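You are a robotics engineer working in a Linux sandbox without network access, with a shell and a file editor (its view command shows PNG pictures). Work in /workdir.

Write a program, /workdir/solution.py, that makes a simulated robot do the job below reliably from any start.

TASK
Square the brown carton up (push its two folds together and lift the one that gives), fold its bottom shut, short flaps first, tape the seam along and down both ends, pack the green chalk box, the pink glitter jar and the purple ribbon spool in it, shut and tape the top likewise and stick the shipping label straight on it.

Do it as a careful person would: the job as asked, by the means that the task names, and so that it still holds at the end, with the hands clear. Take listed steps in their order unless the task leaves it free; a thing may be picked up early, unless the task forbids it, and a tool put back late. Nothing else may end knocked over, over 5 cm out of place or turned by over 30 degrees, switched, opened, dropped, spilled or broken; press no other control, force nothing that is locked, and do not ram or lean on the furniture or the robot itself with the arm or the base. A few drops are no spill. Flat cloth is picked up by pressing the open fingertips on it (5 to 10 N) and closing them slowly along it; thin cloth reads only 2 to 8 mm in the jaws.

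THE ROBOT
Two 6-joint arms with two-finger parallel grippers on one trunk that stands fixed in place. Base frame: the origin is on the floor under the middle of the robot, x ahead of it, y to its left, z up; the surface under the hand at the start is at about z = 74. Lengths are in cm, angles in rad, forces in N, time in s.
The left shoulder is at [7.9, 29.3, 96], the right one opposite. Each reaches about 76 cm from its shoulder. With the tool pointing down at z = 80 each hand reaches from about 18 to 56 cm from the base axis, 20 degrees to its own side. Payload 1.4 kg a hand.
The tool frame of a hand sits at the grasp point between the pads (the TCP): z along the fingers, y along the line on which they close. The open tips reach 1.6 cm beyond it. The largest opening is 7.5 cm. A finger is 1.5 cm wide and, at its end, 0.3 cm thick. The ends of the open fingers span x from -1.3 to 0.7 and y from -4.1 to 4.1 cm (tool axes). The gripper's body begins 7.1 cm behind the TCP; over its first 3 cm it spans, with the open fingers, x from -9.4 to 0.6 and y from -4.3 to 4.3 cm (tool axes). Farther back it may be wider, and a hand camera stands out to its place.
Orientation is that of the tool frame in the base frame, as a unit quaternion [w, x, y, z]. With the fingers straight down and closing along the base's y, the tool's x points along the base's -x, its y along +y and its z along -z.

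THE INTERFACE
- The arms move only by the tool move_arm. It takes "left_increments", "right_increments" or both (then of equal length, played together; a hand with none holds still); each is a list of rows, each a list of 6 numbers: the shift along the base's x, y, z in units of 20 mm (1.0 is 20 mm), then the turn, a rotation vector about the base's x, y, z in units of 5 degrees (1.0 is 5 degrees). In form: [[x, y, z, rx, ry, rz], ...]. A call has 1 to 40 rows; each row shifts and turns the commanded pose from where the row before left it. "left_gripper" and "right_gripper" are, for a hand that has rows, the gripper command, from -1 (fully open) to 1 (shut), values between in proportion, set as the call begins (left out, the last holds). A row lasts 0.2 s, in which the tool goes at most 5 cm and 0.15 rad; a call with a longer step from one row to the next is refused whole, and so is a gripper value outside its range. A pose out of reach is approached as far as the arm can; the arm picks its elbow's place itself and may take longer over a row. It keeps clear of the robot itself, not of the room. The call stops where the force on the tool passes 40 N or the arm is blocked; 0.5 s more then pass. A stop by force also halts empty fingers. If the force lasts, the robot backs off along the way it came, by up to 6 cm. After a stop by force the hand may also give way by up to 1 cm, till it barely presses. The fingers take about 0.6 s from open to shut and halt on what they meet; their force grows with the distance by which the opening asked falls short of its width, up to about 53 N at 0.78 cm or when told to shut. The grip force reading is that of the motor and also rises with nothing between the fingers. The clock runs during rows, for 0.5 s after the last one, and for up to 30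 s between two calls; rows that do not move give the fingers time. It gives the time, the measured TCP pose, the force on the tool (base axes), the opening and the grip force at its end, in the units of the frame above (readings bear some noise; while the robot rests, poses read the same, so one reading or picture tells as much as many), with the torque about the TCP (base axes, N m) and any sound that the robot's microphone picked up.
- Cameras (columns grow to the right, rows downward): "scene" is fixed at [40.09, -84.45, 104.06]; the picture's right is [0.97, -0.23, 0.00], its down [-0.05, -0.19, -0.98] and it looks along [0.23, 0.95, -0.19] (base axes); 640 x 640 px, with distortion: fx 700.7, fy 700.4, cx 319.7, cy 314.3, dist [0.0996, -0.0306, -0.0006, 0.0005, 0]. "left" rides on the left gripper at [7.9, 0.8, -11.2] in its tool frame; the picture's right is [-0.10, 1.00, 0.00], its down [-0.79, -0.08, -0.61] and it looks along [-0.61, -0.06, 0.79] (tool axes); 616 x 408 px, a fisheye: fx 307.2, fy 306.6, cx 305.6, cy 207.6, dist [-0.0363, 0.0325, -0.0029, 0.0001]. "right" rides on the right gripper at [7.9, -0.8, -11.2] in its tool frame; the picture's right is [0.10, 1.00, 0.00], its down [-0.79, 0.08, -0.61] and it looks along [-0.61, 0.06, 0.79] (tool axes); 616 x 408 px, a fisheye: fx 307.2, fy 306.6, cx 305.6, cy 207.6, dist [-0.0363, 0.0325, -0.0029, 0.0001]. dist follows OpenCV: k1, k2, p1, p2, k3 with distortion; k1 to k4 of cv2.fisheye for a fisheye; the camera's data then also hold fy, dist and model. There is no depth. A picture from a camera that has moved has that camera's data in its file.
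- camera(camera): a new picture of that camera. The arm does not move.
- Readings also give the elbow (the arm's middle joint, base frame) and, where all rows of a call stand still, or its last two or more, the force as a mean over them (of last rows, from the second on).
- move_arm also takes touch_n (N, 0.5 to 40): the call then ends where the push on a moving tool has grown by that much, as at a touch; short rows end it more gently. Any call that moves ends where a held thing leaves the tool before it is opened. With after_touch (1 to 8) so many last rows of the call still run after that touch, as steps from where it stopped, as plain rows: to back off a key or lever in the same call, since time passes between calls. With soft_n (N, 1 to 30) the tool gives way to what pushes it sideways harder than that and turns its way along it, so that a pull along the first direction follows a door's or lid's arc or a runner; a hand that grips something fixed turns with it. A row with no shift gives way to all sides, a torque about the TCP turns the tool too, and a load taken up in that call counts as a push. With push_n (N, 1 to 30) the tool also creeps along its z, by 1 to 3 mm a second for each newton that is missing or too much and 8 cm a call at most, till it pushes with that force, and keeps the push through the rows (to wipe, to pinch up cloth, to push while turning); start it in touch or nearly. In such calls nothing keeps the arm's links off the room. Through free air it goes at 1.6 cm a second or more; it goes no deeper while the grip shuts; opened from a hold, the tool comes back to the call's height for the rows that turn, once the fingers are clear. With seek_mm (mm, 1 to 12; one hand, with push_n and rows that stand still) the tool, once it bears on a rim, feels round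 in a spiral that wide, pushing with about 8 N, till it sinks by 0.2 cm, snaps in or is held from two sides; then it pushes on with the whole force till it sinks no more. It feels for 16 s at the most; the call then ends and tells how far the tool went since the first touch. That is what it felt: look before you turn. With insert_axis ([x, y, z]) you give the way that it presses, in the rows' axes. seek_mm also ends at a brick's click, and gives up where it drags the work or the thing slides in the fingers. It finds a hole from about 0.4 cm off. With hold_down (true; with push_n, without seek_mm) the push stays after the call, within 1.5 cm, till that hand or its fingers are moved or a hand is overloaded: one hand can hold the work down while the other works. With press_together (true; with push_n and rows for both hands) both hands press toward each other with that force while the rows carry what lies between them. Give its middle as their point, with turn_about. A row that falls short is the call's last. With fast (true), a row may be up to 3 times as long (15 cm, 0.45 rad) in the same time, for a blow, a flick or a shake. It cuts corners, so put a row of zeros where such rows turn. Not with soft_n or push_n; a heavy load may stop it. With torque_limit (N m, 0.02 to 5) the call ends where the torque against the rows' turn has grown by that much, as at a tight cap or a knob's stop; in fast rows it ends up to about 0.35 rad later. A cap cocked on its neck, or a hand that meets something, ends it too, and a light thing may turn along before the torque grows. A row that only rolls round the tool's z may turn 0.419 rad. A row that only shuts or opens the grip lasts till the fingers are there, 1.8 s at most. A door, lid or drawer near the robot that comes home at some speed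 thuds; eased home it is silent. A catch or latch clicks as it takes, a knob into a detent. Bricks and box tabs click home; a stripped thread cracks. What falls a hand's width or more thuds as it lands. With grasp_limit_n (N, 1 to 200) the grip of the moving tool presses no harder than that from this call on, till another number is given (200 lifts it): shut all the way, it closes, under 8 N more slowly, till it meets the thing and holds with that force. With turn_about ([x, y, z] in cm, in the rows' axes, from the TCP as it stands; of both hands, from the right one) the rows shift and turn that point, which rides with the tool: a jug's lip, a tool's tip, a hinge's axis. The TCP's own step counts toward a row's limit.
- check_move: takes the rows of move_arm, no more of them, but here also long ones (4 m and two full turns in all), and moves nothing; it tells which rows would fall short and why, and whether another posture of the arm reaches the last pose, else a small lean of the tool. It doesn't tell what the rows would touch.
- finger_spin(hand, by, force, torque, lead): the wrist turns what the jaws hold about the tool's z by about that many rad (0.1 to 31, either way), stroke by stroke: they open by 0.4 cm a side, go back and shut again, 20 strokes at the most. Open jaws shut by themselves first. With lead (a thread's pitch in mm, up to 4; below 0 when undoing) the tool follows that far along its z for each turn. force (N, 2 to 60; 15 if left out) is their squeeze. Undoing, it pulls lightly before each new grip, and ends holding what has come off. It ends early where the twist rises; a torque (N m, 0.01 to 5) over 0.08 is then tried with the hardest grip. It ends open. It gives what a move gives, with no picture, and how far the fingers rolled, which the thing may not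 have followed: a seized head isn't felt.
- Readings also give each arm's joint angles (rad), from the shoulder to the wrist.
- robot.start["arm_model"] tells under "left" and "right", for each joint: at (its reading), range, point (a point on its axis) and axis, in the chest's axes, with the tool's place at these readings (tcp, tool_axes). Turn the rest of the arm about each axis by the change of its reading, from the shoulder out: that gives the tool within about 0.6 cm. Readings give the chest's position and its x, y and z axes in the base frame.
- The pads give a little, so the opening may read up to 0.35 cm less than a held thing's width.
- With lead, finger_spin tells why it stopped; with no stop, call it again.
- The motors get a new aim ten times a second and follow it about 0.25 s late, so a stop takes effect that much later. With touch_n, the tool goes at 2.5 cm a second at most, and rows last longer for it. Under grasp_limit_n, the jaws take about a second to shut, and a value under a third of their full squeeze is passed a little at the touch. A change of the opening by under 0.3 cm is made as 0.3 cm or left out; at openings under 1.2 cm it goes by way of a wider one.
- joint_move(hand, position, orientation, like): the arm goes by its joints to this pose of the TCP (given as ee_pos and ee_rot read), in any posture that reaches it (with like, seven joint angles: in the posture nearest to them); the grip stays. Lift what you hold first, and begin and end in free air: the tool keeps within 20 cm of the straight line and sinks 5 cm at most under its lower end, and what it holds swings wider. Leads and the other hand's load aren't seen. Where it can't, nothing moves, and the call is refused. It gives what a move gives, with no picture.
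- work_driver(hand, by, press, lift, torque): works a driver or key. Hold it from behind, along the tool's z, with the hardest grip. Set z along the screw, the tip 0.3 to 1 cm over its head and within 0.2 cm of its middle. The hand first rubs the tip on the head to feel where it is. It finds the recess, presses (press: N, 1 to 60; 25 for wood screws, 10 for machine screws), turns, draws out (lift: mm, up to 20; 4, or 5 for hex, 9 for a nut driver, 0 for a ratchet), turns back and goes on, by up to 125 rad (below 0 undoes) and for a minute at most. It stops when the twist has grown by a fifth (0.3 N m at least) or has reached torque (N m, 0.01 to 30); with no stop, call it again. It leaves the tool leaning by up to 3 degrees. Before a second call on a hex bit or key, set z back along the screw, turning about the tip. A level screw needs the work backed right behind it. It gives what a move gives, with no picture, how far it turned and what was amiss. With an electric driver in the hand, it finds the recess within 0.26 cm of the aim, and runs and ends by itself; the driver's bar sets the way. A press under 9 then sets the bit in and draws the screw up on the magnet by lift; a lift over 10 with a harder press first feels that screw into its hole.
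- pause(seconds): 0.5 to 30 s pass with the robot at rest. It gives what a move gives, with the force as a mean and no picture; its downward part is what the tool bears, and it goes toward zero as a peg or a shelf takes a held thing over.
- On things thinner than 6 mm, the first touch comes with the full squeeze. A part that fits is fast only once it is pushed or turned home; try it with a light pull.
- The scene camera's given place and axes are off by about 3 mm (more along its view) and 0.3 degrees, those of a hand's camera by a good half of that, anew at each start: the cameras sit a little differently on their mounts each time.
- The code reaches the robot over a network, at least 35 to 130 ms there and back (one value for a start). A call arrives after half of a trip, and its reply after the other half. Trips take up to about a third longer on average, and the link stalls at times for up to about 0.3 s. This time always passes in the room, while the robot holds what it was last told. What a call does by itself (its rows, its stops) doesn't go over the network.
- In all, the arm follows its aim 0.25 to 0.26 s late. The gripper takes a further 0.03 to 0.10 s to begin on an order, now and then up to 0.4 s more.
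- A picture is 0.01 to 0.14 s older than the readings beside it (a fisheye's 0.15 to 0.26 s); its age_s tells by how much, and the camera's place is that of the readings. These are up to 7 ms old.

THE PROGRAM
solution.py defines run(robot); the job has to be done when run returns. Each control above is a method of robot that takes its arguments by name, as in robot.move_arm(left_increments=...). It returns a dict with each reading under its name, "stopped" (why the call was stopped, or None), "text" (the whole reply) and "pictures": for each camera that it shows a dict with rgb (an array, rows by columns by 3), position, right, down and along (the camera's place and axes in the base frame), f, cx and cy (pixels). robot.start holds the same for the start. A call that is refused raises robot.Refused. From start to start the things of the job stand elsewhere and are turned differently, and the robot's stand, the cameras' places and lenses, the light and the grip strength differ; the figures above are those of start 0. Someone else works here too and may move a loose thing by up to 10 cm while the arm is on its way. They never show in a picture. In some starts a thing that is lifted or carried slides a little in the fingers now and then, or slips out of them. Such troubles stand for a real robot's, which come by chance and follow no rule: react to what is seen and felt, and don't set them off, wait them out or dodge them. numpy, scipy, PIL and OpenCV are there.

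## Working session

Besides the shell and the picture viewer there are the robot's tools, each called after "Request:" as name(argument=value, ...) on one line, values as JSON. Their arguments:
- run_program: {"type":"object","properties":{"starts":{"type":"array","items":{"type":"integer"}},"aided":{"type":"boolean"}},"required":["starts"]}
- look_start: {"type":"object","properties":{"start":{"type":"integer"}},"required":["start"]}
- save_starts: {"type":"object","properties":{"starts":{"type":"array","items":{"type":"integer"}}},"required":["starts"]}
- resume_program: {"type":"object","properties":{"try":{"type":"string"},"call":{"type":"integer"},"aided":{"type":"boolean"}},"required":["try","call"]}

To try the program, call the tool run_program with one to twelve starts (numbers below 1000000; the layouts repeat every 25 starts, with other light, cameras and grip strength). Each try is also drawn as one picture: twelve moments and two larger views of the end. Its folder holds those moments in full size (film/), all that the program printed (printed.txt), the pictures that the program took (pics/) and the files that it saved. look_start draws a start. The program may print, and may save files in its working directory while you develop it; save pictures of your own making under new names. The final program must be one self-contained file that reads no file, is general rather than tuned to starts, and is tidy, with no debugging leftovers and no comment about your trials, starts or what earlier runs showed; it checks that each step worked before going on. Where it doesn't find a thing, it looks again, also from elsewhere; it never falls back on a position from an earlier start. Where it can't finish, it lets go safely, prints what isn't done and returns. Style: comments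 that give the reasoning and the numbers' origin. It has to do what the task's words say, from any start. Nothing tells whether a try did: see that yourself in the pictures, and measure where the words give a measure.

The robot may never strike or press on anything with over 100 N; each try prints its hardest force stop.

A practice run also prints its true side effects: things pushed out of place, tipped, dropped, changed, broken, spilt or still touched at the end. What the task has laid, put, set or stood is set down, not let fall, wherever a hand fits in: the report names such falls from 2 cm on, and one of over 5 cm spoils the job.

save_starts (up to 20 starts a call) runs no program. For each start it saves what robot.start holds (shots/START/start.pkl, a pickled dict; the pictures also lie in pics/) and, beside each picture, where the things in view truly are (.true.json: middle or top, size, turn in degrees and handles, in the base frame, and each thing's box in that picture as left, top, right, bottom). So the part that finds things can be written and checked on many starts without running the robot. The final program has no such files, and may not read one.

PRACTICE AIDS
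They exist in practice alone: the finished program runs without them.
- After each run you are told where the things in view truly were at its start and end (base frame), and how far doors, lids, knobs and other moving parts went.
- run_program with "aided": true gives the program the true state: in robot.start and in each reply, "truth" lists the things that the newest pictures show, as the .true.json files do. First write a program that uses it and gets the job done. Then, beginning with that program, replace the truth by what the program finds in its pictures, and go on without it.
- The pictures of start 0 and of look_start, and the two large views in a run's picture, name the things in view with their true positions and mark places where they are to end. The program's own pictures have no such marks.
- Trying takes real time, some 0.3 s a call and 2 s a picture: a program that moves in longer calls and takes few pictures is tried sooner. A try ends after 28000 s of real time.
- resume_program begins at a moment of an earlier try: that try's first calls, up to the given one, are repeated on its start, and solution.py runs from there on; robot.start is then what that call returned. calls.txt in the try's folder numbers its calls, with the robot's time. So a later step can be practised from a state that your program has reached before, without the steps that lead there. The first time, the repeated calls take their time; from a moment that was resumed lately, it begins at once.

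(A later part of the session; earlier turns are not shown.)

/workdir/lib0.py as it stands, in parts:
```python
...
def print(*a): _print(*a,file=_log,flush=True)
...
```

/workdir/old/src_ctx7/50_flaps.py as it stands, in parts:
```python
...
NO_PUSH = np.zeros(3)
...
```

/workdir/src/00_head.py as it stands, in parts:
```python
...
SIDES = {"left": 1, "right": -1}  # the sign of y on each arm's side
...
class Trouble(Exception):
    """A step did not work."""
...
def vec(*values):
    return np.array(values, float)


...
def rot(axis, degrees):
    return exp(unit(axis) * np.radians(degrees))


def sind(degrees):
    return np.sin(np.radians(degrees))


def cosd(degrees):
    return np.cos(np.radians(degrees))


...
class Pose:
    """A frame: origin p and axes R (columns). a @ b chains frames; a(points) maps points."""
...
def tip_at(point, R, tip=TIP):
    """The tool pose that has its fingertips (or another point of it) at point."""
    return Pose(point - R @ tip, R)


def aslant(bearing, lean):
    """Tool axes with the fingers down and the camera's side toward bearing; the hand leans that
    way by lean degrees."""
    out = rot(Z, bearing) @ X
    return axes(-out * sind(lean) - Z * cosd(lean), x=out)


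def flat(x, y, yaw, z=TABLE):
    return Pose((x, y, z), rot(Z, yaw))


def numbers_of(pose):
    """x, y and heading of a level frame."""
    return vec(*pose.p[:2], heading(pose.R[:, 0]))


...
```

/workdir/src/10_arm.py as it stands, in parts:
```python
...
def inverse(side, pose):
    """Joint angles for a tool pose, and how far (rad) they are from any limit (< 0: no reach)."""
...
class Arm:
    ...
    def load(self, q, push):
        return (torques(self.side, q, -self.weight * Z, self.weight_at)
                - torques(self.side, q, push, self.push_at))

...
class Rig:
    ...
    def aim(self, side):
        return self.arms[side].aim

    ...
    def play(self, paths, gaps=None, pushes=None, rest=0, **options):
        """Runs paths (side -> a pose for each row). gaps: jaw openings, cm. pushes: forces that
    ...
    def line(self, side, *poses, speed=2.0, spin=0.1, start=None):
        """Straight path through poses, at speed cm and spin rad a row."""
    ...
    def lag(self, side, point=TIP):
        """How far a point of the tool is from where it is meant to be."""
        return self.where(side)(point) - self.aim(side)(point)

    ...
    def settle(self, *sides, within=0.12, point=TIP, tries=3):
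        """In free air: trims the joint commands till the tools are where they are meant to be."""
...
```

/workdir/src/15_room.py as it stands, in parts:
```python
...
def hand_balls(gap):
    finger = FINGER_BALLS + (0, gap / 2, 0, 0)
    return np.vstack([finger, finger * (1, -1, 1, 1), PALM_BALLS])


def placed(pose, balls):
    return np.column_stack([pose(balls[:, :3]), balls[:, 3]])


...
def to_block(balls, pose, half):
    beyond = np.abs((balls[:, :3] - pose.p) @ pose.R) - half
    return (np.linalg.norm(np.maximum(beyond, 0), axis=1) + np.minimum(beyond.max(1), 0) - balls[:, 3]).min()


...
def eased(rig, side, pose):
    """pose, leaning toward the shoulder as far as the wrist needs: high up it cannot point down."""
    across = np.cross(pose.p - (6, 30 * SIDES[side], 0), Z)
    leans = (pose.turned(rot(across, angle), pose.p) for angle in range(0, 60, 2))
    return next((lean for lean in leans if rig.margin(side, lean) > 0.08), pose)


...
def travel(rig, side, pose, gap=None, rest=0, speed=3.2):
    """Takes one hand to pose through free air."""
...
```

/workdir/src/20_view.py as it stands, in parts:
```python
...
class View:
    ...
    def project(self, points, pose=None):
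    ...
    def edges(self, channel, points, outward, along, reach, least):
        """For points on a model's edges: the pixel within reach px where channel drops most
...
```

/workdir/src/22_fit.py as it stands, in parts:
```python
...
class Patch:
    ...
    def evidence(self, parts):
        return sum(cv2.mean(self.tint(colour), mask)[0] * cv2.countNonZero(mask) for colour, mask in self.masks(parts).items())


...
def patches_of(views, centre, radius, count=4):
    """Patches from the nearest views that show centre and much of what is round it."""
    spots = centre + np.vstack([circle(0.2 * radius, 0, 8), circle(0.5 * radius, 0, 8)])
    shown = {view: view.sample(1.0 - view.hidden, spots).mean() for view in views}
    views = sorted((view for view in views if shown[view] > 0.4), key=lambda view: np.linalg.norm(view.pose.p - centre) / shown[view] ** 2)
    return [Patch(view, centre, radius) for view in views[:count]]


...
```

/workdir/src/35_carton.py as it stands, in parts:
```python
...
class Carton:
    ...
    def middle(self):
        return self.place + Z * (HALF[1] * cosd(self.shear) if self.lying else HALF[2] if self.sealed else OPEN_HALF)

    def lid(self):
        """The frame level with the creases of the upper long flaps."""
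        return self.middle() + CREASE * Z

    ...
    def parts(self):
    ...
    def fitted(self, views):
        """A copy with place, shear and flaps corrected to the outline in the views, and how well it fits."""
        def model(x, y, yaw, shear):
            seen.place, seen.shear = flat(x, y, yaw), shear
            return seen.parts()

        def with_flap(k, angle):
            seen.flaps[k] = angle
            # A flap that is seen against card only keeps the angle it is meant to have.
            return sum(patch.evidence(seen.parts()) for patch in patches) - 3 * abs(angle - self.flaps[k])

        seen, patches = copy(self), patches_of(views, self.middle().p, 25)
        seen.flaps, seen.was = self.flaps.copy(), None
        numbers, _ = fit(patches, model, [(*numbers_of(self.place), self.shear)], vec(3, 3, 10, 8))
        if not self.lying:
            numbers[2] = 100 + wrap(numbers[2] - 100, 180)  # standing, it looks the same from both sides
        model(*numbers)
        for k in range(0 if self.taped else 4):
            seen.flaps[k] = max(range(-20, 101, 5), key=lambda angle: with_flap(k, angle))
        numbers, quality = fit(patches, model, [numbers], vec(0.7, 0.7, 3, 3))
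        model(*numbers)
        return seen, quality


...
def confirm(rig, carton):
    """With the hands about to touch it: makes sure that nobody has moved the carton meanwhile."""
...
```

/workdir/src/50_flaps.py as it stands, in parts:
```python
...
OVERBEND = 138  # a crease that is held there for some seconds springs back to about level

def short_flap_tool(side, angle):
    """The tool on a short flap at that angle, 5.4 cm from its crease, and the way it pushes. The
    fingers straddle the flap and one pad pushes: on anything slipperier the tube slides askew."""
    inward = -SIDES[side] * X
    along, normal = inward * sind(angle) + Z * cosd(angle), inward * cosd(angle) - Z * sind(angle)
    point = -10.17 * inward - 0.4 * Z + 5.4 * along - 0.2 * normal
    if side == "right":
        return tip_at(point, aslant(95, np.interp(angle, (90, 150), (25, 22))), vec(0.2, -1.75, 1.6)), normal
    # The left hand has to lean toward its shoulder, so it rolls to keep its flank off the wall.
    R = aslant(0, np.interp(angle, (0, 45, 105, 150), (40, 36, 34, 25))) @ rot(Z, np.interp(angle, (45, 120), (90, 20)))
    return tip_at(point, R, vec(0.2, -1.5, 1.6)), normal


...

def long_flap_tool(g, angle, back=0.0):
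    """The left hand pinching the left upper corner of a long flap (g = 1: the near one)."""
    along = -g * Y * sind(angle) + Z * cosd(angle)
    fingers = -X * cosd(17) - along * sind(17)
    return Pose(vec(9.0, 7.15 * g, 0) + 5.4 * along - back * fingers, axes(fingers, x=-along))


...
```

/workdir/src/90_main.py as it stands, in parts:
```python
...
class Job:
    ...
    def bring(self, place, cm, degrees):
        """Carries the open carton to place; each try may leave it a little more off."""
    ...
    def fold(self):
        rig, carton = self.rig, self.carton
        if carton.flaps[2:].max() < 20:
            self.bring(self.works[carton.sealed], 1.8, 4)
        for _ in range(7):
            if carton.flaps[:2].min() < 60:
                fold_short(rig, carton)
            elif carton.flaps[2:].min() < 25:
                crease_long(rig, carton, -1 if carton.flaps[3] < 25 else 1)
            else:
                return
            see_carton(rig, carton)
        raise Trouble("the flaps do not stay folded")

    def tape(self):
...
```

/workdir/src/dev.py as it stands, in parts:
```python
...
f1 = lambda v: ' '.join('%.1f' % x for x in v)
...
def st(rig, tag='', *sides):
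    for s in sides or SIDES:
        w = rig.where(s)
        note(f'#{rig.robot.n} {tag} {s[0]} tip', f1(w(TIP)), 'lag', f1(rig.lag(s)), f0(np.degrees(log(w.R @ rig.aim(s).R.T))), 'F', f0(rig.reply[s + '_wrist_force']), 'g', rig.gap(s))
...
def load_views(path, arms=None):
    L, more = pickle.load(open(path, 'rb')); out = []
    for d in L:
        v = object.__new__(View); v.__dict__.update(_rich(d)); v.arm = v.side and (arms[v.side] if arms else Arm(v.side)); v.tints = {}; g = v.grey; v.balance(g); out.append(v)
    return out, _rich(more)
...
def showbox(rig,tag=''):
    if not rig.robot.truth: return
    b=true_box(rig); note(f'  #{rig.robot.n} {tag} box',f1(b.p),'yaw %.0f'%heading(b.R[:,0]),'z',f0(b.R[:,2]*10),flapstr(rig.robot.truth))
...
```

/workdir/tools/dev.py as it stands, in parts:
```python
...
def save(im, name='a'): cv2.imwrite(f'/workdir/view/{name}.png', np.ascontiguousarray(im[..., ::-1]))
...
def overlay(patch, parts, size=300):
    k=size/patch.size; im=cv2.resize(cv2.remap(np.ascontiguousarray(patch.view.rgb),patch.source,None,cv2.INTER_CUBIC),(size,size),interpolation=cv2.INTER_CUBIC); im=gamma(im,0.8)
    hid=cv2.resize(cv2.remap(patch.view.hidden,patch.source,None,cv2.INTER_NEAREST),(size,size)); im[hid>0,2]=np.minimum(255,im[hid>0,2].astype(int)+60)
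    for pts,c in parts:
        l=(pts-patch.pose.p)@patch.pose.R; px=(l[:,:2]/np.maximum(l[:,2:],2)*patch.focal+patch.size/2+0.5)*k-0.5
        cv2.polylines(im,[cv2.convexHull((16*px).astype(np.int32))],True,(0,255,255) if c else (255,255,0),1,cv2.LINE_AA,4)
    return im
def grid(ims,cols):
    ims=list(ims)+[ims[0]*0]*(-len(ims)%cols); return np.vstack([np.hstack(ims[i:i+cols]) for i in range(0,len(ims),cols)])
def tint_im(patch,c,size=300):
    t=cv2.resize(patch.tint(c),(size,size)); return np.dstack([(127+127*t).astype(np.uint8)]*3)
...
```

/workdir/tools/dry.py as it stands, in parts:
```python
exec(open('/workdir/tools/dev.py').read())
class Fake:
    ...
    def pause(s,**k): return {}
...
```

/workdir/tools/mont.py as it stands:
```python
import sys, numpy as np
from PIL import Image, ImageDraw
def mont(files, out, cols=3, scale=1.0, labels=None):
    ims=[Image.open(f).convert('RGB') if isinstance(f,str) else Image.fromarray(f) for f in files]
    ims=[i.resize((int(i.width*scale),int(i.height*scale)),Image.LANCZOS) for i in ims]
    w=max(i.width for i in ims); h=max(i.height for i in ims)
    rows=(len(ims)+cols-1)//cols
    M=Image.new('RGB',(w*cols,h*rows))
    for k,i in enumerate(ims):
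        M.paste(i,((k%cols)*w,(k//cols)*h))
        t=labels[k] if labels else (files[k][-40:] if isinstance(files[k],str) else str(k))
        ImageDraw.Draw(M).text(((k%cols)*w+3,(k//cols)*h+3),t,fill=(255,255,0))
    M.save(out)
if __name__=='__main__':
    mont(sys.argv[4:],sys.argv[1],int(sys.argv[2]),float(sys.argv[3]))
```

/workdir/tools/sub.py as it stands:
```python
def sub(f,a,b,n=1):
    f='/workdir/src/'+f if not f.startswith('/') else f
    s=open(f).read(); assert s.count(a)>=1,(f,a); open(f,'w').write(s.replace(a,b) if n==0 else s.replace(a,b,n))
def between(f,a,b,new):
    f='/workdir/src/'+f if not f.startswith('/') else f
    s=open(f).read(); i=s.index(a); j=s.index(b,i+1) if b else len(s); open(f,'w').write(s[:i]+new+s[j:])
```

View /workdir/view/a.png

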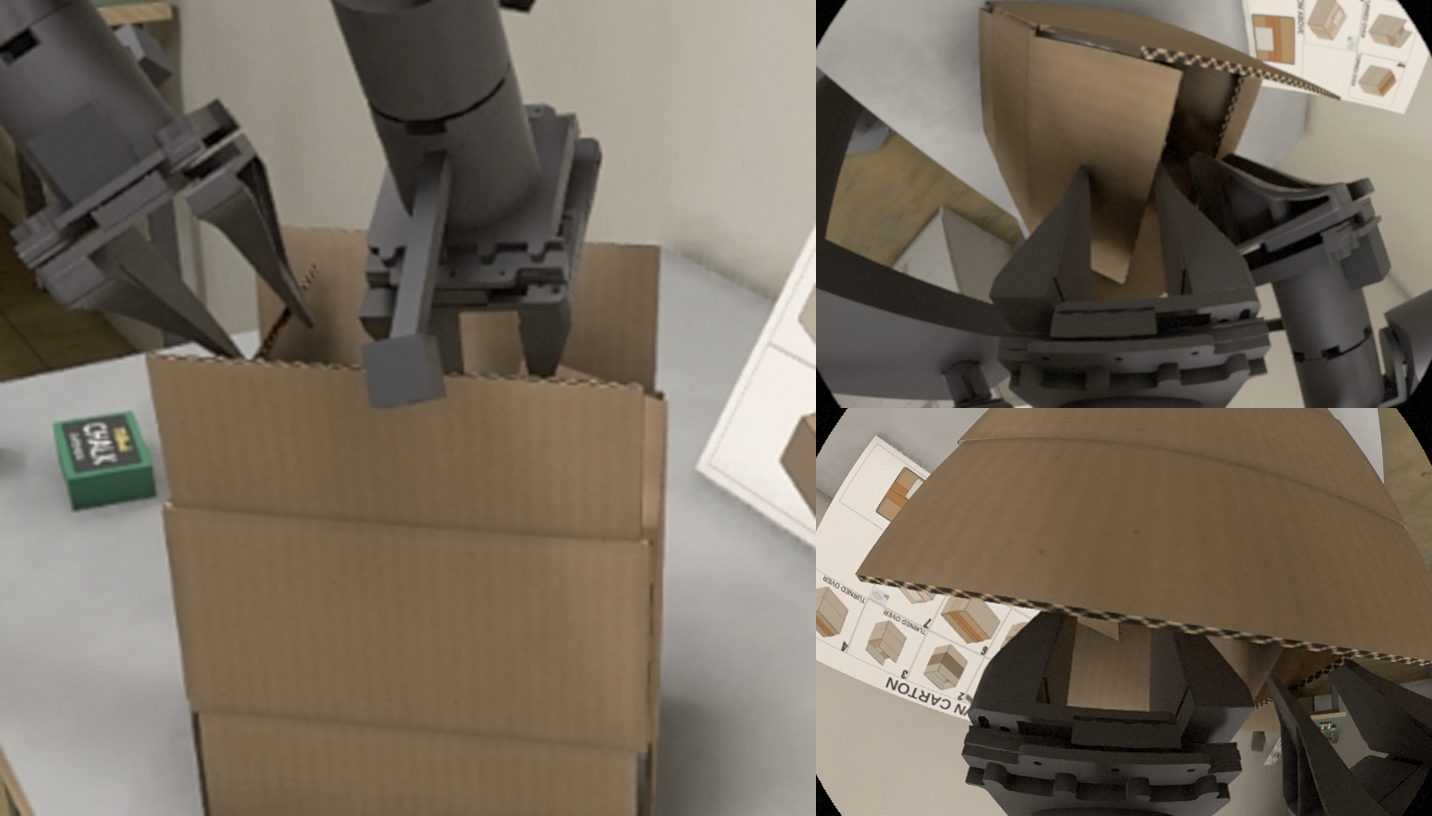

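```bash
cd /workdir; cat > /tmp/t.py <<'E'
exec(open('/workdir/tools/dev.py').read())
def clear(pose,gap):
    b=placed(pose,hand_balls(gap))
    return [to_block(b,Pose((0,g*7.15,3.5)),vec(9.65,0.15,3.5)) for g in (1,-1)]
for lean in (25,30,35):
  for angle,out,up in ((0,2,4),(0,2,0),(0,0,0),(40,0,0),(75,0,0)):
    inward=X; along, normal = inward * sind(angle) + Z * cosd(angle), inward * cosd(angle) - Z * sind(angle)
    point = -10.17 * inward - 0.4 * Z + 5.4 * along - 0.2 * normal
    t=tip_at(point, aslant(95, lean), vec(0.2, -1.75, 1.6))+vec(-out,0,up)
    ms=[]
    for pl in ((46.5,-13,137),(47.5,-14.3,141),(48,-12,141),(45,-12,133)):
        c=Carton(flat(*pl)); c.lying=False
        ms.append(inverse('right',c.lid()@t)[1])
    print(lean,angle,out,up,np.round(ms,2),np.round(clear(t,3.5),1))
views,more=load_views('runs/093_start121/see_228.pkl')
c=more['carton']; print(c.flaps, numbers_of(c.place))
ps=patches_of(views,c.middle().p,25)
seen,q=c.fitted(views); print(seen.flaps,q)
for a in (-5,30,60,90):
    s=copy(seen); s.flaps=seen.flaps.copy(); s.flaps[0]=a; print(a,[round(p.evidence(s.parts())) for p in ps])
save(grid([overlay(p,seen.parts(),400) for p in ps]+[tint_im(p,'card',400) for p in ps],len(ps)))
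E
rm -f view/a.png; python3 /tmp/t.py
```

```text
25 0 2 4 [-0.  -0.1 -0.2  0.2] [6.4 6.7]
25 0 2 0 [0.2 0.1 0.  0.4] [4.6 5.8]
25 0 0 0 [0.3 0.2 0.1 0.5] [4.6 5.5]
25 40 0 0 [0.5 0.4 0.4 0.6] [4. 5.]
25 75 0 0 [0.6 0.6 0.6 0.7] [2.7 3.8]
30 0 2 4 [ 0.2  0.  -0.   0.4] [6.2 6.8]
30 0 2 0 [0.4 0.2 0.2 0.5] [4.2 6. ]
30 0 0 0 [0.5 0.3 0.3 0.6] [4.2 5.7]
30 40 0 0 [0.6 0.5 0.5 0.7] [3.5 5.4]
30 75 0 0 [0.8 0.7 0.7 0.8] [2.  4.6]
35 0 2 4 [0.3 0.2 0.1 0.5] [6.1 6.9]
35 0 2 0 [0.6 0.4 0.3 0.7] [3.7 6.2]
35 0 0 0 [0.6 0.5 0.5 0.7] [3.7 5.9]
35 40 0 0 [0.7 0.7 0.7 0.8] [2.9 5.8]
35 75 0 0 [0.9 0.8 0.8 0.9] [1.2 5.3]
[-5. 90.  0. 40.] [ 44.6 -12.  134.1]
[-5. 90.  0. 40.] 0.9218636051090784
-5 [12879, 10364, 19060]
30 [12633, 10357, 19052]
60 [12601, 10358, 19000]
90 [12601, 10358, 19000]
```

View /workdir/view/a.png

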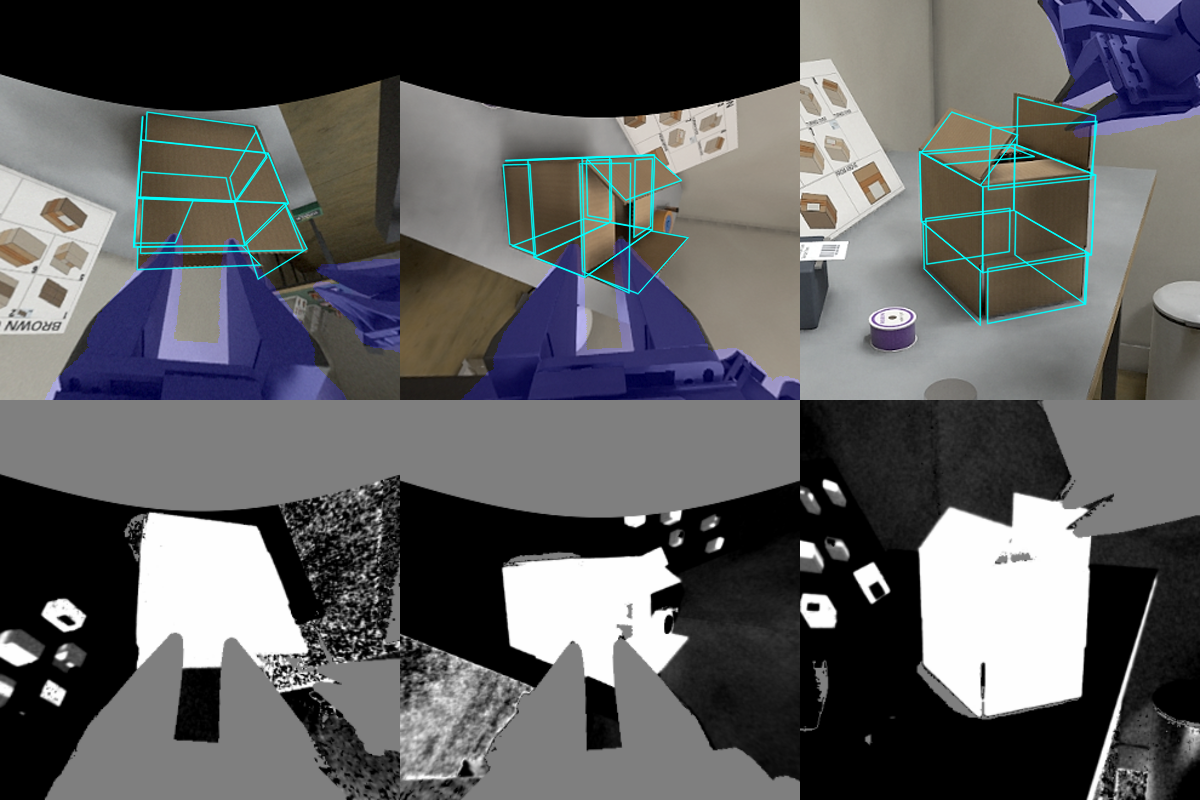

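```bash
cd /workdir; python3 - <<'E'
exec(open('/workdir/tools/sub.py').read())
between('50_flaps.py','def short_flap_tool','def long_flap_tool','''def straddle(side, angle):
    """The jaws' opening on a short flap. The left hand leans away from it, so that a flap that lags
    would jam between its fingers unless they are well apart; later they must clear the other hand."""
    return 3.5 if side == "right" else np.interp(angle, (55, 105), (5.0, 3.0))


def short_flap_tool(side, angle):
    """The tool on a short flap at that angle, 5.4 cm from its crease, and the way it pushes. The
    fingers straddle the flap and one pad pushes: on anything slipperier the tube slides askew."""
    inward = -SIDES[side] * X
    along, normal = inward * sind(angle) + Z * cosd(angle), inward * cosd(angle) - Z * sind(angle)
    point = -10.17 * inward - 0.4 * Z + 5.4 * along - 0.2 * normal
    if side == "right":
        R = aslant(95, np.interp(angle, (0, 60, 90, 150), (33, 25, 25, 22)))
    else:  # it has to lean toward its shoulder, so it rolls to keep its flank off the wall
        R = aslant(0, np.interp(angle, (0, 45, 105, 150), (40, 36, 34, 25))) @ rot(Z, np.interp(angle, (45, 120), (90, 20)))
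    return tip_at(point, R, vec(0.2, -straddle(side, angle) / 2, 1.6)), normal


def fold_short(rig, carton):
    """Both hands fold both short flaps at once, so that their pushes on the light carton cancel."""
    lid, first = carton.lid(), dict(zip(("left", "right"), np.clip(carton.flaps[:2] - 8, 0, 80)))

    def angle(side, stage):  # a flap that is partly folded already has less far to go
        return np.interp(stage, (0, OVERBEND), (first[side], OVERBEND))

    def at(side, stage, out=0.0, up=0.0):
        return lid @ (short_flap_tool(side, angle(side, stage))[0] + vec(SIDES[side] * out, 0, up))

    def gaps(stage):
        return {side: straddle(side, angle(side, stage)) for side in SIDES}

    # The fingers come down wide open, some 3 cm to either side of the flaps' edges.
    for side in SIDES:
        travel(rig, side, eased(rig, side, at(side, 0, 2, 4)), gap=6.0)
    rig.settle(*SIDES, within=0.3)
    confirm(rig, carton)
    rig.play({side: rig.line(side, at(side, 0, 2), speed=0.8) for side in SIDES})
    st(rig, 'astride')  # DEV
    if max(rig.lag(side)[2] for side in SIDES) > 1.0:
        raise Trouble("a finger has landed on a flap")
    rig.play({side: rig.line(side, at(side, 0), speed=0.4) for side in SIDES}, gaps(0))
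    now, forces = 0, dict.fromkeys(SIDES, 3.0)
    for goal in (9, 22, 35, 45, 58, 75, 105, OVERBEND):
        normals = {side: lid.R @ short_flap_tool(side, angle(side, goal))[1] for side in SIDES}
        for _ in range(3):
            stages = np.linspace(now, goal, max(3, int((goal - now) / 5)) + 1)[1:]
            rig.play({side: [at(side, stage) for stage in stages] for side in SIDES}, gaps(goal),
                     {side: forces[side] * normals[side] for side in SIDES})
            # A hand that lags pushes harder: the arm yields 1 cm to 1.2 N across the fingers.
            now, behind = goal, {side: -rig.lag(side) @ normals[side] for side in SIDES}
            for side in SIDES:
                forces[side] = np.clip(forces[side] + np.clip(1.2 * behind[side], -1.5, 2), 1, 8.5)
            showbox(rig, f'{goal} behind {f1(behind.values())} F {f1(forces.values())}')  # DEV
            if max(behind.values()) < 0.9:
                break
        if max(behind.values()) > 1.6:
            break  # a flap has caught; the next look shows what is left to do
    else:
        carton.flaps[:2] = 90
        rig.robot.pause(seconds=8)
    back = np.linspace(now - 8, 85 if now == OVERBEND else 0, 7)
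    rig.play({side: [at(side, stage) for stage in back] for side in SIDES}, pushes=dict.fromkeys(SIDES, NO_PUSH))
    rig.play({side: rig.line(side, eased(rig, side, rig.aim(side) + (3 * Z - 5 * rig.aim(side).R[:, 2]))) for side in SIDES})


''')
sub('35_carton.py','''        for k in range(0 if self.taped else 4):
''','''        # The short flaps stay shut under a creased long one, and all of them under the tape.
        for k in range(4 if self.taped else 2 * (self.flaps[2:].max() > 20), 4):
''')
sub('90_main.py','''        if carton.flaps[2:].max() < 20:
            self.bring(self.works[carton.sealed], 1.8, 4)
        for _ in range(7):
            if carton.flaps[:2].min() < 60:
                fold_short''','''        for _ in range(7):
            if carton.flaps[2:].max() < 20:
                self.bring(self.works[carton.sealed], 1.8, 4)
            if carton.flaps[:2].min() < 60:
                fold_short''')
E
cat src/30_calib.py src/25_shapes.py; cat runs/093_start119/log.txt | tail; tail -5 runs/093_start119/calls.txt; cat runs/093_start119/printed.txt | tail -5 | cut -c1-300; ls runs/093_start119; grep -v TROUBLE runs/093_start124/log.txt | cut -c1-150 | head -30
```

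```text
# ---------------------------------------------------------------- the flat carton
# Frame: origin on the table under its middle, x from the raised fold (where the long wall
# lies on top) to the low fold, y along the folds. Sizes are fitted to its outline in pictures.

def flat_outline(slots):
    """Edges of the flat carton's upper face, which slopes from 1.25 cm to 0.76 at the low fold."""
    segments = [((-17, -4.5, 1.25), (-17, 4.5, 1.25), -X), ((17, -4.2, 0.76), (17, 4.2, 0.76), X)]
    for g in (1, -1):
        segments += [((-16.2, 12.12 * g, 1.25), (2.2, 12.12 * g, 1.25), g * Y),
                     ((3.8, 11.8 * g, 1.23), (16.1, 11.8 * g, 0.79), g * Y),
                     ((-16.67, 5.6 * g, 1.25), (-16.67, 11.6 * g, 1.25), -X),
                     ((16.62, 5.4 * g, 0.77), (16.62, 11.3 * g, 0.77), X)]
        if slots:
            segments += [((2.65, 5.8 * g, 1.25), (2.65, 11.2 * g, 1.25), X),
                         ((3.28, 5.8 * g, 1.24), (3.28, 11.2 * g, 1.24), -X)]
    return sample_edges(segments)


def match_flat(view, carton):
    """Finds the flat carton's outline in one picture, letting the camera move freely about the
    tool. Returns model points, their pixels and the edges' normals, or None."""
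    channel, first = view.brown(), view.pose
    pivot, move = first(vec(0, 0, 13)), np.zeros(6)

    def moved(m):
        return first.turned(exp(m[3:]), pivot) + m[:3]

    for reach in (35, 20, 10, 4, 2.5, 2):
        points, outward, along = flat_outline(reach < 5)
        view.pose = moved(move)
        pixels, normals, ok = view.edges(channel, carton(points), outward @ carton.R.T, along @ carton.R.T, reach, 12)
        view.pose = first
        if ok.sum() < 40:
            return None
        points, pixels, normals = points[ok], pixels[ok], normals[ok]

        def misses(m):
            off = ((view.project(carton(points), moved(m)) - pixels) * normals).sum(1)
            return np.r_[off, m[:3] * 0.3, m[3:] * 3]

        move = least_squares(misses, move, loss="cauchy", f_scale=max(0.5, reach / 5), max_nfev=12).x
    close = np.abs(misses(move)[:-6]) < 1.0
    return (points[close], pixels[close], normals[close]) if close.sum() > 90 else None


def calibrate(rig, carton, matches):
    """Fits both arms' errors and the carton's place to all pictures of it at once. Returns
    whether that worked."""
    # How far each unknown is expected to be off: joint zeros, hand mount, the arm's foot;
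    # then the fixed camera (3 mm and 0.3 degrees by its data sheet).
    arm_spread = np.r_[np.radians([1, 1.5, 1.5, 3, 2, 2]), [0.3] * 3, np.radians([0.5] * 3), [0.25] * 3]
    spread = np.r_[arm_spread, arm_spread, [0.3] * 3, np.radians([0.3] * 3)]

    def misses(u):
        e, place, out = u[:36] * spread, flat(*u[36:]), [u[:36] * 2.5]
        for view, (points, pixels, normals) in matches:
            if view.arm is None:
                pose = view.pose @ Pose(e[30:33], exp(e[33:]))
            else:
                pose = view.placed(e[:15] if view.arm.side == "left" else e[15:30])
            out.append(((view.project(place(points), pose) - pixels) * normals).sum(1) * 0.5)
        return np.concatenate(out)

    u = least_squares(misses, np.r_[np.zeros(36), numbers_of(carton)], max_nfev=10).x
    note("calibration", len(matches), 2 * np.median(np.abs(misses(u)[36:])), u[36:])  # DEV
    if 2 * np.median(np.abs(misses(u)[36:])) > 1.0:
        return False
    for side, error in zip(SIDES, (u[:30] * spread[:30]).reshape(2, 15)):
        arm = rig.arms[side]
        q = arm.joints(arm.aim)[0]
        arm.error = error
        arm.aim = arm.true_pose(q, arm.flex(q, arm.push))
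    rig.scene_error = Pose(u[30:33] * spread[30:33], exp(u[33:36] * spread[33:]))
    put(rig, "flat carton", flat(*u[36:]))
    return True


def survey(rig):
    """Calibrates both arms on the flat carton, and finds everything in the same pictures."""
    # Till the table has been seen, the arms stay 10 cm above it and short of its far side.
    rig.room = {"unseen": (Pose((60, 0, TABLE)), vec(40, 99, 8)), "far side": (Pose((83, 0, TABLE)), vec(20, 99, 28))}
    views = [rig.look(side) for side in SIDES]
    rig.play({side: rig.swing(side, PARK[side]) for side in SIDES})
    for _ in range(3):
        views.append(rig.look("scene"))
        if not recognise(rig, views, "flat carton"):
            find(rig, "flat carton", "right")
        carton = rig.things["flat carton"]
        for side in ("right", "left"):
            # Eight postures with the joints set as differently as can be, visited nearest first.
            options = vantages(rig, side, carton.p, (30, 38, 46), (10, 30, 50), ("unseen", "flat carton"))
            spread, chosen = vec(2, 1, 1, 1, 1, 0.6), options[:1]
            for _ in range(min(8, len(options)) - 1):
                chosen.append(max(options, key=lambda a: min(np.linalg.norm((a[0] - b[0]) * spread) for b in chosen)))
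            while chosen:
                nearest = np.argmin([np.abs(q - rig.arms[side].read).max() for q, _, _ in chosen])
                views.append(look_from(rig, side, chosen.pop(nearest)[2]))
            park(rig, side)
        views.append(rig.look("scene"))
        if calibrated(rig, carton, views):
            break
        views = []
    else:
        raise Trouble("the arms could not be calibrated")
    take_stock(rig, views)
    dump_views('survey.pkl', views, carton=carton, truth=rig.robot.ever)  # DEV


def calibrated(rig, carton, views):
    """Whether all views agree to a pixel after calibration; they don't if the carton was moved."""
    # Only the slots between the flaps tell its two ends apart.
    options = [(turned, [(view, match) for view in views if (match := match_flat(view, turned))])
               for turned in (carton, carton @ Pose(R=rot(Z, 180)))]
    carton, matches = max(options, key=lambda option: sum(len(match[0]) for _, match in option[1]))
    if len(matches) < 0.7 * len(views) or not calibrate(rig, carton, matches):
        return False
    for view in views:
        view.pose = view.placed(view.arm.error) if view.arm else view.pose @ rig.scene_error
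    return True


def take_stock(rig, views):
    rig.things["table"] = search_table(views)
    unknown = {name: rig.room.pop(name) for name in ("unseen", "far side")}
    for name in ("leaflet", "feeder", "gun", "chalk box", "ribbon spool", "glitter jar"):
        if not recognise(rig, views, name):
            rig.room.update(unknown)
            find(rig, name, "left")
            rig.room = {name: block for name, block in rig.room.items() if name not in unknown}


# ---------------------------------------------------------------- the things on the table
# Each has its origin on the table; the sizes (cm) are measured in calibrated pictures.

def cuboid(low, high):
    return np.array([(x, y, z) for x in (low[0], high[0]) for y in (low[1], high[1]) for z in (low[2], high[2])], float)


def drum(radius, low, high):
    return np.vstack([circle(radius, low), circle(radius, high)])


ITEMS = {"chalk box": vec(8.8, 5.2, 2.4), "glitter jar": vec(4.6, 4.6, 3.6), "ribbon spool": vec(5.2, 5.2, 2.8)}
LABEL = cuboid((-5, -3.1, 7.5), (5, 3.1, 7.5))
SHAPES = {
    "flat carton": [(cuboid((-16.7, -12, 0.5), (16.7, 12, 1.1)), "card")],
    "gun": [(drum(5.5, 0.5, 5.3) + (-10.5, 6.2, 0), "orange"), (circle(3.75, 5.3) + (-10.5, 6.2, 0), "blue"),
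            (cuboid((-29.8, 2.3, 1.3), (-17, 4.4, 4.5)), "blue")],
    "chalk box": [(cuboid((-4.4, -2.6, 0), (4.4, 2.6, 2.4)), "green"), (cuboid((-3.9, -2.1, 2.4), (3.9, 2.1, 2.4)), None)],
    "feeder": [(cuboid((-1.4, -6, 0), (9.2, 6, 7.3)), "slate"), (LABEL, "white")],  # under the label's middle, x away from the robot
    "leaflet": [(np.array([(x, y, z) for x, z in ((0, 0), (13.4, 26.5)) for y in (-21, 21)]), "white")],
}
# To search for each: a colour of it, that colour's middle in its frame and width, and headings to try.
CLUES = {"flat carton": ("card", (0, 0, 1), 24, (0, 45, 90, 135)), "gun": ("orange", (-10.5, 6.2, 4.5), 10, range(0, 360, 30)),
         "chalk box": ("green", (0, 0, 1.8), 7, (0, 45, 90, 135)), "feeder": ("slate", (4, 0, 5), 12, (-40, 0, 40)),
         "leaflet": ("white", (3, 0, 6), 24, (0,))}
# The block that each takes up, in its own frame.
BLOCKS = {"flat carton": (Pose((0, 0, 0.65)), vec(17, 12.1, 0.65)), "gun": (Pose((-14.2, 5.1, 2.9)), vec(15.7, 6.6, 2.9)),
          "feeder": (Pose((3.9, 0, 3.8)), vec(5.4, 6, 3.8)), "label": (Pose(7.4 * Z), vec(5, 3.1, 0.3)),
          "leaflet": (Pose((7.6, 0, 12.8), rot(Y, 26.8)), vec(1, 21, 15)),
          **{name: (Pose(size[2] / 2 * Z), size / 2) for name, size in ITEMS.items()}}
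TABLE_HALF = vec(35, 60)
EVERYWHERE = vec(20, -90), vec(95, 45)


def posed(pose, parts):
    return [(pose(points), colour) for points, colour in parts]


def refine(views, name, guesses):
    """The pose, near the guesses, in which a thing's shape fits the views best, and how well."""
    points = np.vstack([points for points, _ in SHAPES[name]])
    middle = (points.min(0) + points.max(0)) / 2
    centres = np.array([guess(middle) for guess in guesses])
    radius = 1.1 * np.linalg.norm(points - middle, axis=1).max() + 2 + np.ptp(centres, axis=0).max() / 2
    patches = patches_of(views, centres.mean(0), radius)
    if not patches:
        return guesses[0], 0.0

    def pose(x, y, yaw):
        return flat(x, y, yaw) @ Pose(-middle * (1, 1, 0))

    numbers, quality = fit(patches, lambda *numbers: posed(pose(*numbers), SHAPES[name]),
                           [numbers_of(guess @ Pose(middle)) for guess in guesses],
                           vec(radius / 8, radius / 8, 10))
    return pose(*numbers), quality


def search_round(views, name, area, taken):
    """The jar is nearly as grey as the table, so both round things are found by the rim of their
    top. The spool's has a purple ring (log B/G over 0.1), the jar's no colour at all."""
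    radius = ITEMS[name][0] / 2
    for place, share in rims(views, radius, TABLE + ITEMS[name][2], area):
        top = place + np.vstack([circle(part * radius, 0) for part in (0.2, 0.5, 0.72, 0.8, 0.88)])
        hues = [[view.sample(view.chroma[..., k], top) for k in (0, 1)] for view in views if view.sample(1.0 - view.hidden, top).mean() > 0.6]
        if hues and all(to_block(vec(*place, 1)[None], *block) > 0 for block in taken):
            purple, colourful = np.median([(np.percentile(hue[1], 85), np.percentile(np.abs(hue), 85)) for hue in hues], 0)
            if purple > 0.06 if name == "ribbon spool" else purple < 0.05 and colourful < 0.12:
                return flat(*place[:2], 0), share
    return None, 0.0


def search(views, name, area=EVERYWHERE, taken=()):
    """Looks for a thing all over an area, but not in the blocks that are taken by others.
    Returns its pose and how well it fits there."""
    if name not in SHAPES:
        return search_round(views, name, area, taken)
    colour, middle, size, headings = CLUES[name]
    found = [refine(views, name, [flat(*place[:2], yaw) @ Pose(vec(-1, -1, 0) * middle) for yaw in headings])
             for place in blots(views, colour, TABLE + middle[2], size, area)]
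    return max(found, key=lambda found: found[1], default=(None, 0.0))


def search_table(views):
    """The frame in the middle of the table top: where a rectangle of its size covers most grey."""
    grid, found = table_grid(vec(0, -130), vec(130, 90), 1.0), []
    for yaw in range(-6, 7):
        turned = grid @ rot(Z, yaw).T
        cover = uniform_filter(colour_map(views, "table", turned), (2 * TABLE_HALF).astype(int) - 1, mode="constant")
        found.append((cover.max(), *turned[np.unravel_index(cover.argmax(), cover.shape)][:2], yaw))
    return flat(*max(found)[1:])
  sees flat carton [ 37.2 -13.8  93.7] 0.83 3
calibration 20 0.43 [ 36.6 -13.2  93.7]
  sees leaflet [ 67.7 -18.3   5.1] 0.6 20
  sees feeder [ 54.7  14.7 -12.2] 0.87 20
  sees gun [ 60.8 -51.5  -0.7] 0.71 20
  sees chalk box [ 41.4  11.4 -13.6] 0.69 20
  sees ribbon spool [31.6 32.5  0. ] 0.7 20
35 66.2 s camera
36 68.7 s move_arm
37 68.8 s camera
38 73.0 s move_arm
39 73.0 s camera
calls.txt
film
film.png
log.txt
pics
printed.txt
solution.py
  sees flat carton [ 43.4 -39.6  61.6] 0.85 3
calibration 19 0.42 [ 44.3 -39.3  64. ]
  sees leaflet [ 67.  -27.5 -10.1] 0.64 20
  sees feeder [49.9 10.7 -9.2] 0.76 20
  sees gun [ 79.1 -69.4   3.8] 0.7 20
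  sees chalk box [ 38.   1. -18.] 0.67 20
  sees ribbon spool [36.  16.9  0. ] 0.4 20
  sees ribbon spool None 0.0 11
  sees flat carton [ 44.4 -39.5  64.2] 0.9 3
calibration 19 0.4 [ 44.3 -39.5  63.7]
  sees leaflet [ 67.1 -27.7 -10.3] 0.64 20
  sees feeder [ 49.9  10.7 -10.8] 0.67 20
  sees gun [ 78.9 -69.5   4.5] 0.7 20
  sees chalk box [ 38.1   0.9 -18.8] 0.68 20
  sees ribbon spool None 0.0 20
  sees ribbon spool None 0.0 11
  sees flat carton [ 44.4 -39.6  64.4] 0.9 3
calibration 19 0.44 [ 44.4 -39.5  63.7]
  sees leaflet [ 67.1 -27.9 -10.1] 0.65 20
  sees feeder [ 50.1  10.7 -11.1] 0.68 20
  sees gun [ 79.  -69.5   4.4] 0.69 20
  sees chalk box [ 38.2   0.8 -18.8] 0.67 20
  sees ribbon spool None 0.0 20
  sees ribbon spool None 0.0 11
  sees flat carton [ 44.4 -39.6  64.1] 0.89 3
calibration 19 0.47 [ 44.3 -39.5  63.6]
  sees leaflet [ 66.9 -27.8 -10.1] 0.64 20
  sees feeder [ 50.   10.7 -11.5] 0.68 20
  sees gun [ 78.9 -69.6   4.3] 0.7 20
  sees chalk box [ 38.2   0.9 -18.1] 0.68 20
```

```bash
cd /workdir; sed -n 1,58p src/dev.py | cut -c1-220; ls runs/093_start124/pics | head -50 | grep png | tr '\n' ' '; cat tools/camlib.py | head -30
```

```text
# ======================= development hooks (not in the final program)
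import pickle, base64, time, traceback
np.set_printoptions(precision=1, suppress=True, linewidth=200)
_log = open('log.txt', 'w')
def note(*a): print(*[round(float(x), 2) if isinstance(x, (float, np.floating)) else x for x in a], file=_log, flush=True)
f1 = lambda v: ' '.join('%.1f' % x for x in v)
f0 = lambda v: '(' + ' '.join('%d' % round(x) for x in v) + ')'
class Counted:
    def __init__(s, robot, n=0): s.r = robot; s.n = n; s.start = robot.start; s.Refused = robot.Refused; s.truth = {}; s.ever = {}; s.see(robot.start)
    def see(s, r):
        if r.get('truth'):
            s.truth = {t['name'].replace('brown carton ', ''): t for t in r['truth']}; s.ever.update(s.truth)
    def __getattr__(s, k):
        f = getattr(s.r, k)
        def g(**kw):
            r = f(**kw); s.n += 1; s.see(r); return r
        return g
_send = Rig.send
def _send2(self, told, gaps=None, **o):
    try: _send(self, told, gaps, **o)
    except Halted as e: note('  STOP', self.robot.n, str(e)[:140]); raise
    finally:
        for s in told:
            e = (inverse(s, self.arms[s].told)[0] - self.arms[s].read)[:4]
            if np.abs(e).max() > 0.125: note('  ERR', self.robot.n, s, np.round(e, 3).tolist(), [f.name for f in traceback.extract_stack() if f.name not in ('play','_play2','_send2','send','go')][-1])
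        snd = [str(v) for k, v in self.reply.items() if 'sound' in k or 'hear' in k]
        if snd and set(snd[0].split(', ')) - {'rip', 'snap'}: note('  SOUND', self.robot.n, snd)
Rig.send = _send2
_play = Rig.play
def _play2(self, paths, *a, **o):
    for s, P in paths.items():
        q, m = min((self.arms[s].joints(p) for p in P), key=lambda x: x[1])
        if m < 0.01: note('  !! margin', self.robot.n, s, m, q)
    return _play(self, paths, *a, **o)
Rig.play = _play2
def st(rig, tag='', *sides):
    for s in sides or SIDES:
        w = rig.where(s)
        note(f'#{rig.robot.n} {tag} {s[0]} tip', f1(w(TIP)), 'lag', f1(rig.lag(s)), f0(np.degrees(log(w.R @ rig.aim(s).R.T))), 'F', f0(rig.reply[s + '_wrist_force']), 'g', rig.gap(s))
def flapstr(T):
    g = lambda n: '%d' % round(T[n]['now']) if n in T else '-'
    wall = next((T[n]['now'] if n != 'back wall' else 180 - T[n]['now'] for n in ('left wall', 'right wall', 'back wall') if n in T), None)
    return f'wall {wall} B ' + ','.join(g(f'{n} bottom flap') for n in ('left', 'right', 'front', 'back')) + ' T ' + ','.join(g(f'{n} top flap') for n in ('left', 'right', 'front', 'back'))
def angles_(rig): note('     ', flapstr(rig.robot.truth))
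def checkpoint(name, job):
    rig = job.rig; robot, reply = rig.robot, rig.reply; rig.robot = None; rig.reply = {k: v for k, v in reply.items() if k != 'pictures'}
    pickle.dump((robot.n, _plain((job, OFFSET.copy(), robot.ever))), open(f'ckpt_{name}.pkl', 'wb')); rig.robot, rig.reply = robot, reply
    note('CKPT', name, robot.n, reply['clock'])
def _plain(o):
    if type(o).__module__ not in ('builtins', 'numpy') and hasattr(o, '__dict__'): return ('__obj__', type(o).__name__, _plain(o.__dict__))
    if isinstance(o, dict): return {k: _plain(v) for k, v in o.items()}
    if isinstance(o, (list, tuple)): return type(o)(_plain(v) for v in o)
    return o
def _rich(o):
    if isinstance(o, tuple) and len(o) == 3 and isinstance(o[0], str) and o[0] == '__obj__':
        x = object.__new__(globals()[o[1]]); x.__dict__.update(_rich(o[2])); return x
000_left.png 000_right.png 000_scene.png 001_left.png 002_right.png 004_scene.png 006_right.png 009_right.png 011_right.png 014_right.png 017_right.png 019_right.png 022_right.png 024_right.png 029_left.png 031_left.png 033_left.png 036_left.png 038_left.png 041_left.png 043_left.png 045_left.png 048_scene.png 051_left.png 053_left.png import json, numpy as np, cv2
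from PIL import Image
def load(f):
    f=f.replace('.png','').replace('.json','')
    c=json.load(open(f+'.json')); c={k:(np.array(v,float) if isinstance(v,list) else v) for k,v in c.items()}
    c['rgb']=np.array(Image.open(f+'.png').convert('RGB')); return c
def project(c,P):
    P=np.atleast_2d(np.asarray(P,float)); X=(P-c['position'])@np.column_stack([c['right'],c['down'],c['along']]); k=c['dist']
    if c['model']=='fisheye':
        r=np.hypot(X[:,0],X[:,1])+1e-9; t=np.arctan2(r,X[:,2]); t2=t*t
        s=t*(1+t2*(k[0]+t2*(k[1]+t2*(k[2]+t2*k[3]))))/r; x,y=X[:,0]*s,X[:,1]*s
    else:
        a,b=X[:,0]/X[:,2],X[:,1]/X[:,2]; r2=a*a+b*b; s=1+r2*(k[0]+r2*(k[1]+r2*k[4]))
        x=a*s+2*k[2]*a*b+k[3]*(r2+2*a*a); y=b*s+k[2]*(r2+2*b*b)+2*k[3]*a*b
    return np.column_stack([c['f']*x+c['cx'],c['fy']*y+c['cy']])
def rays(c,uv):
    uv=np.atleast_2d(np.asarray(uv,float)); K=np.array([[c['f'],0,c['cx']],[0,c['fy'],c['cy']],[0,0,1]])
    if c['model']=='fisheye':
        x=(uv[:,0]-c['cx'])/c['f']; y=(uv[:,1]-c['cy'])/c['fy']; r=np.hypot(x,y)+1e-9; t=r.copy(); k=c['dist']
        for _ in range(8): t2=t*t; t=r/(1+t2*(k[0]+t2*(k[1]+t2*(k[2]+t2*k[3]))))
        d=np.column_stack([x/r*np.sin(t),y/r*np.sin(t),np.cos(t)])
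    else:
        n=cv2.undistortPoints(uv[:,None],K,c['dist'])[:,0]; d=np.column_stack([n,np.ones(len(n))]); d/=np.linalg.norm(d,axis=1)[:,None]
    return d@np.array([c['right'],c['down'],c['along']])
def onz(c,uv,z):
    d=rays(c,uv); return c['position']+d*((z-c['position'][2])/d[:,2])[:,None]
def plane_view(c,o,ex,ey,w,h,s=10):
    """picture of the plane through o; columns along ex, rows along ey; w,h cm; s px/cm; o is the centre"""
    u,v=np.meshgrid((np.arange(int(w*s))+.5)/s-w/2,(np.arange(int(h*s))+.5)/s-h/2)
    P=np.asarray(o,float)+u.reshape(-1,1)*np.asarray(ex,float)+v.reshape(-1,1)*np.asarray(ey,float)
```

```bash
cd /workdir; cat > /tmp/t.py <<'E'
exec(open('/workdir/tools/dev.py').read())
ims=[]
for f in sorted(glob.glob('runs/093_start124/pics/*.png'))[3:23]:
    c=cl.load(f); px=cl.project(c,(36,16.9,76))[0]
    z=(np.array([36,16.9,76])-c['position'])@c['along']
    im=np.zeros((200,200,3),np.uint8)
    if z>0 and 0<px[0]<c['rgb'].shape[1] and 0<px[1]<c['rgb'].shape[0]:
        im=cv2.resize(cv2.getRectSubPix(c['rgb'],(120,120),tuple(px.astype(float))),(200,200),interpolation=cv2.INTER_CUBIC)
    cv2.putText(im,f[-13:-4],(2,12),0,0.4,(255,255,0)); ims.append(im)
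save(grid(ims,7))
E
rm -f view/a.png; python3 /tmp/t.py; ls runs/*/survey.pkl | wc -l
```

```text
38
```

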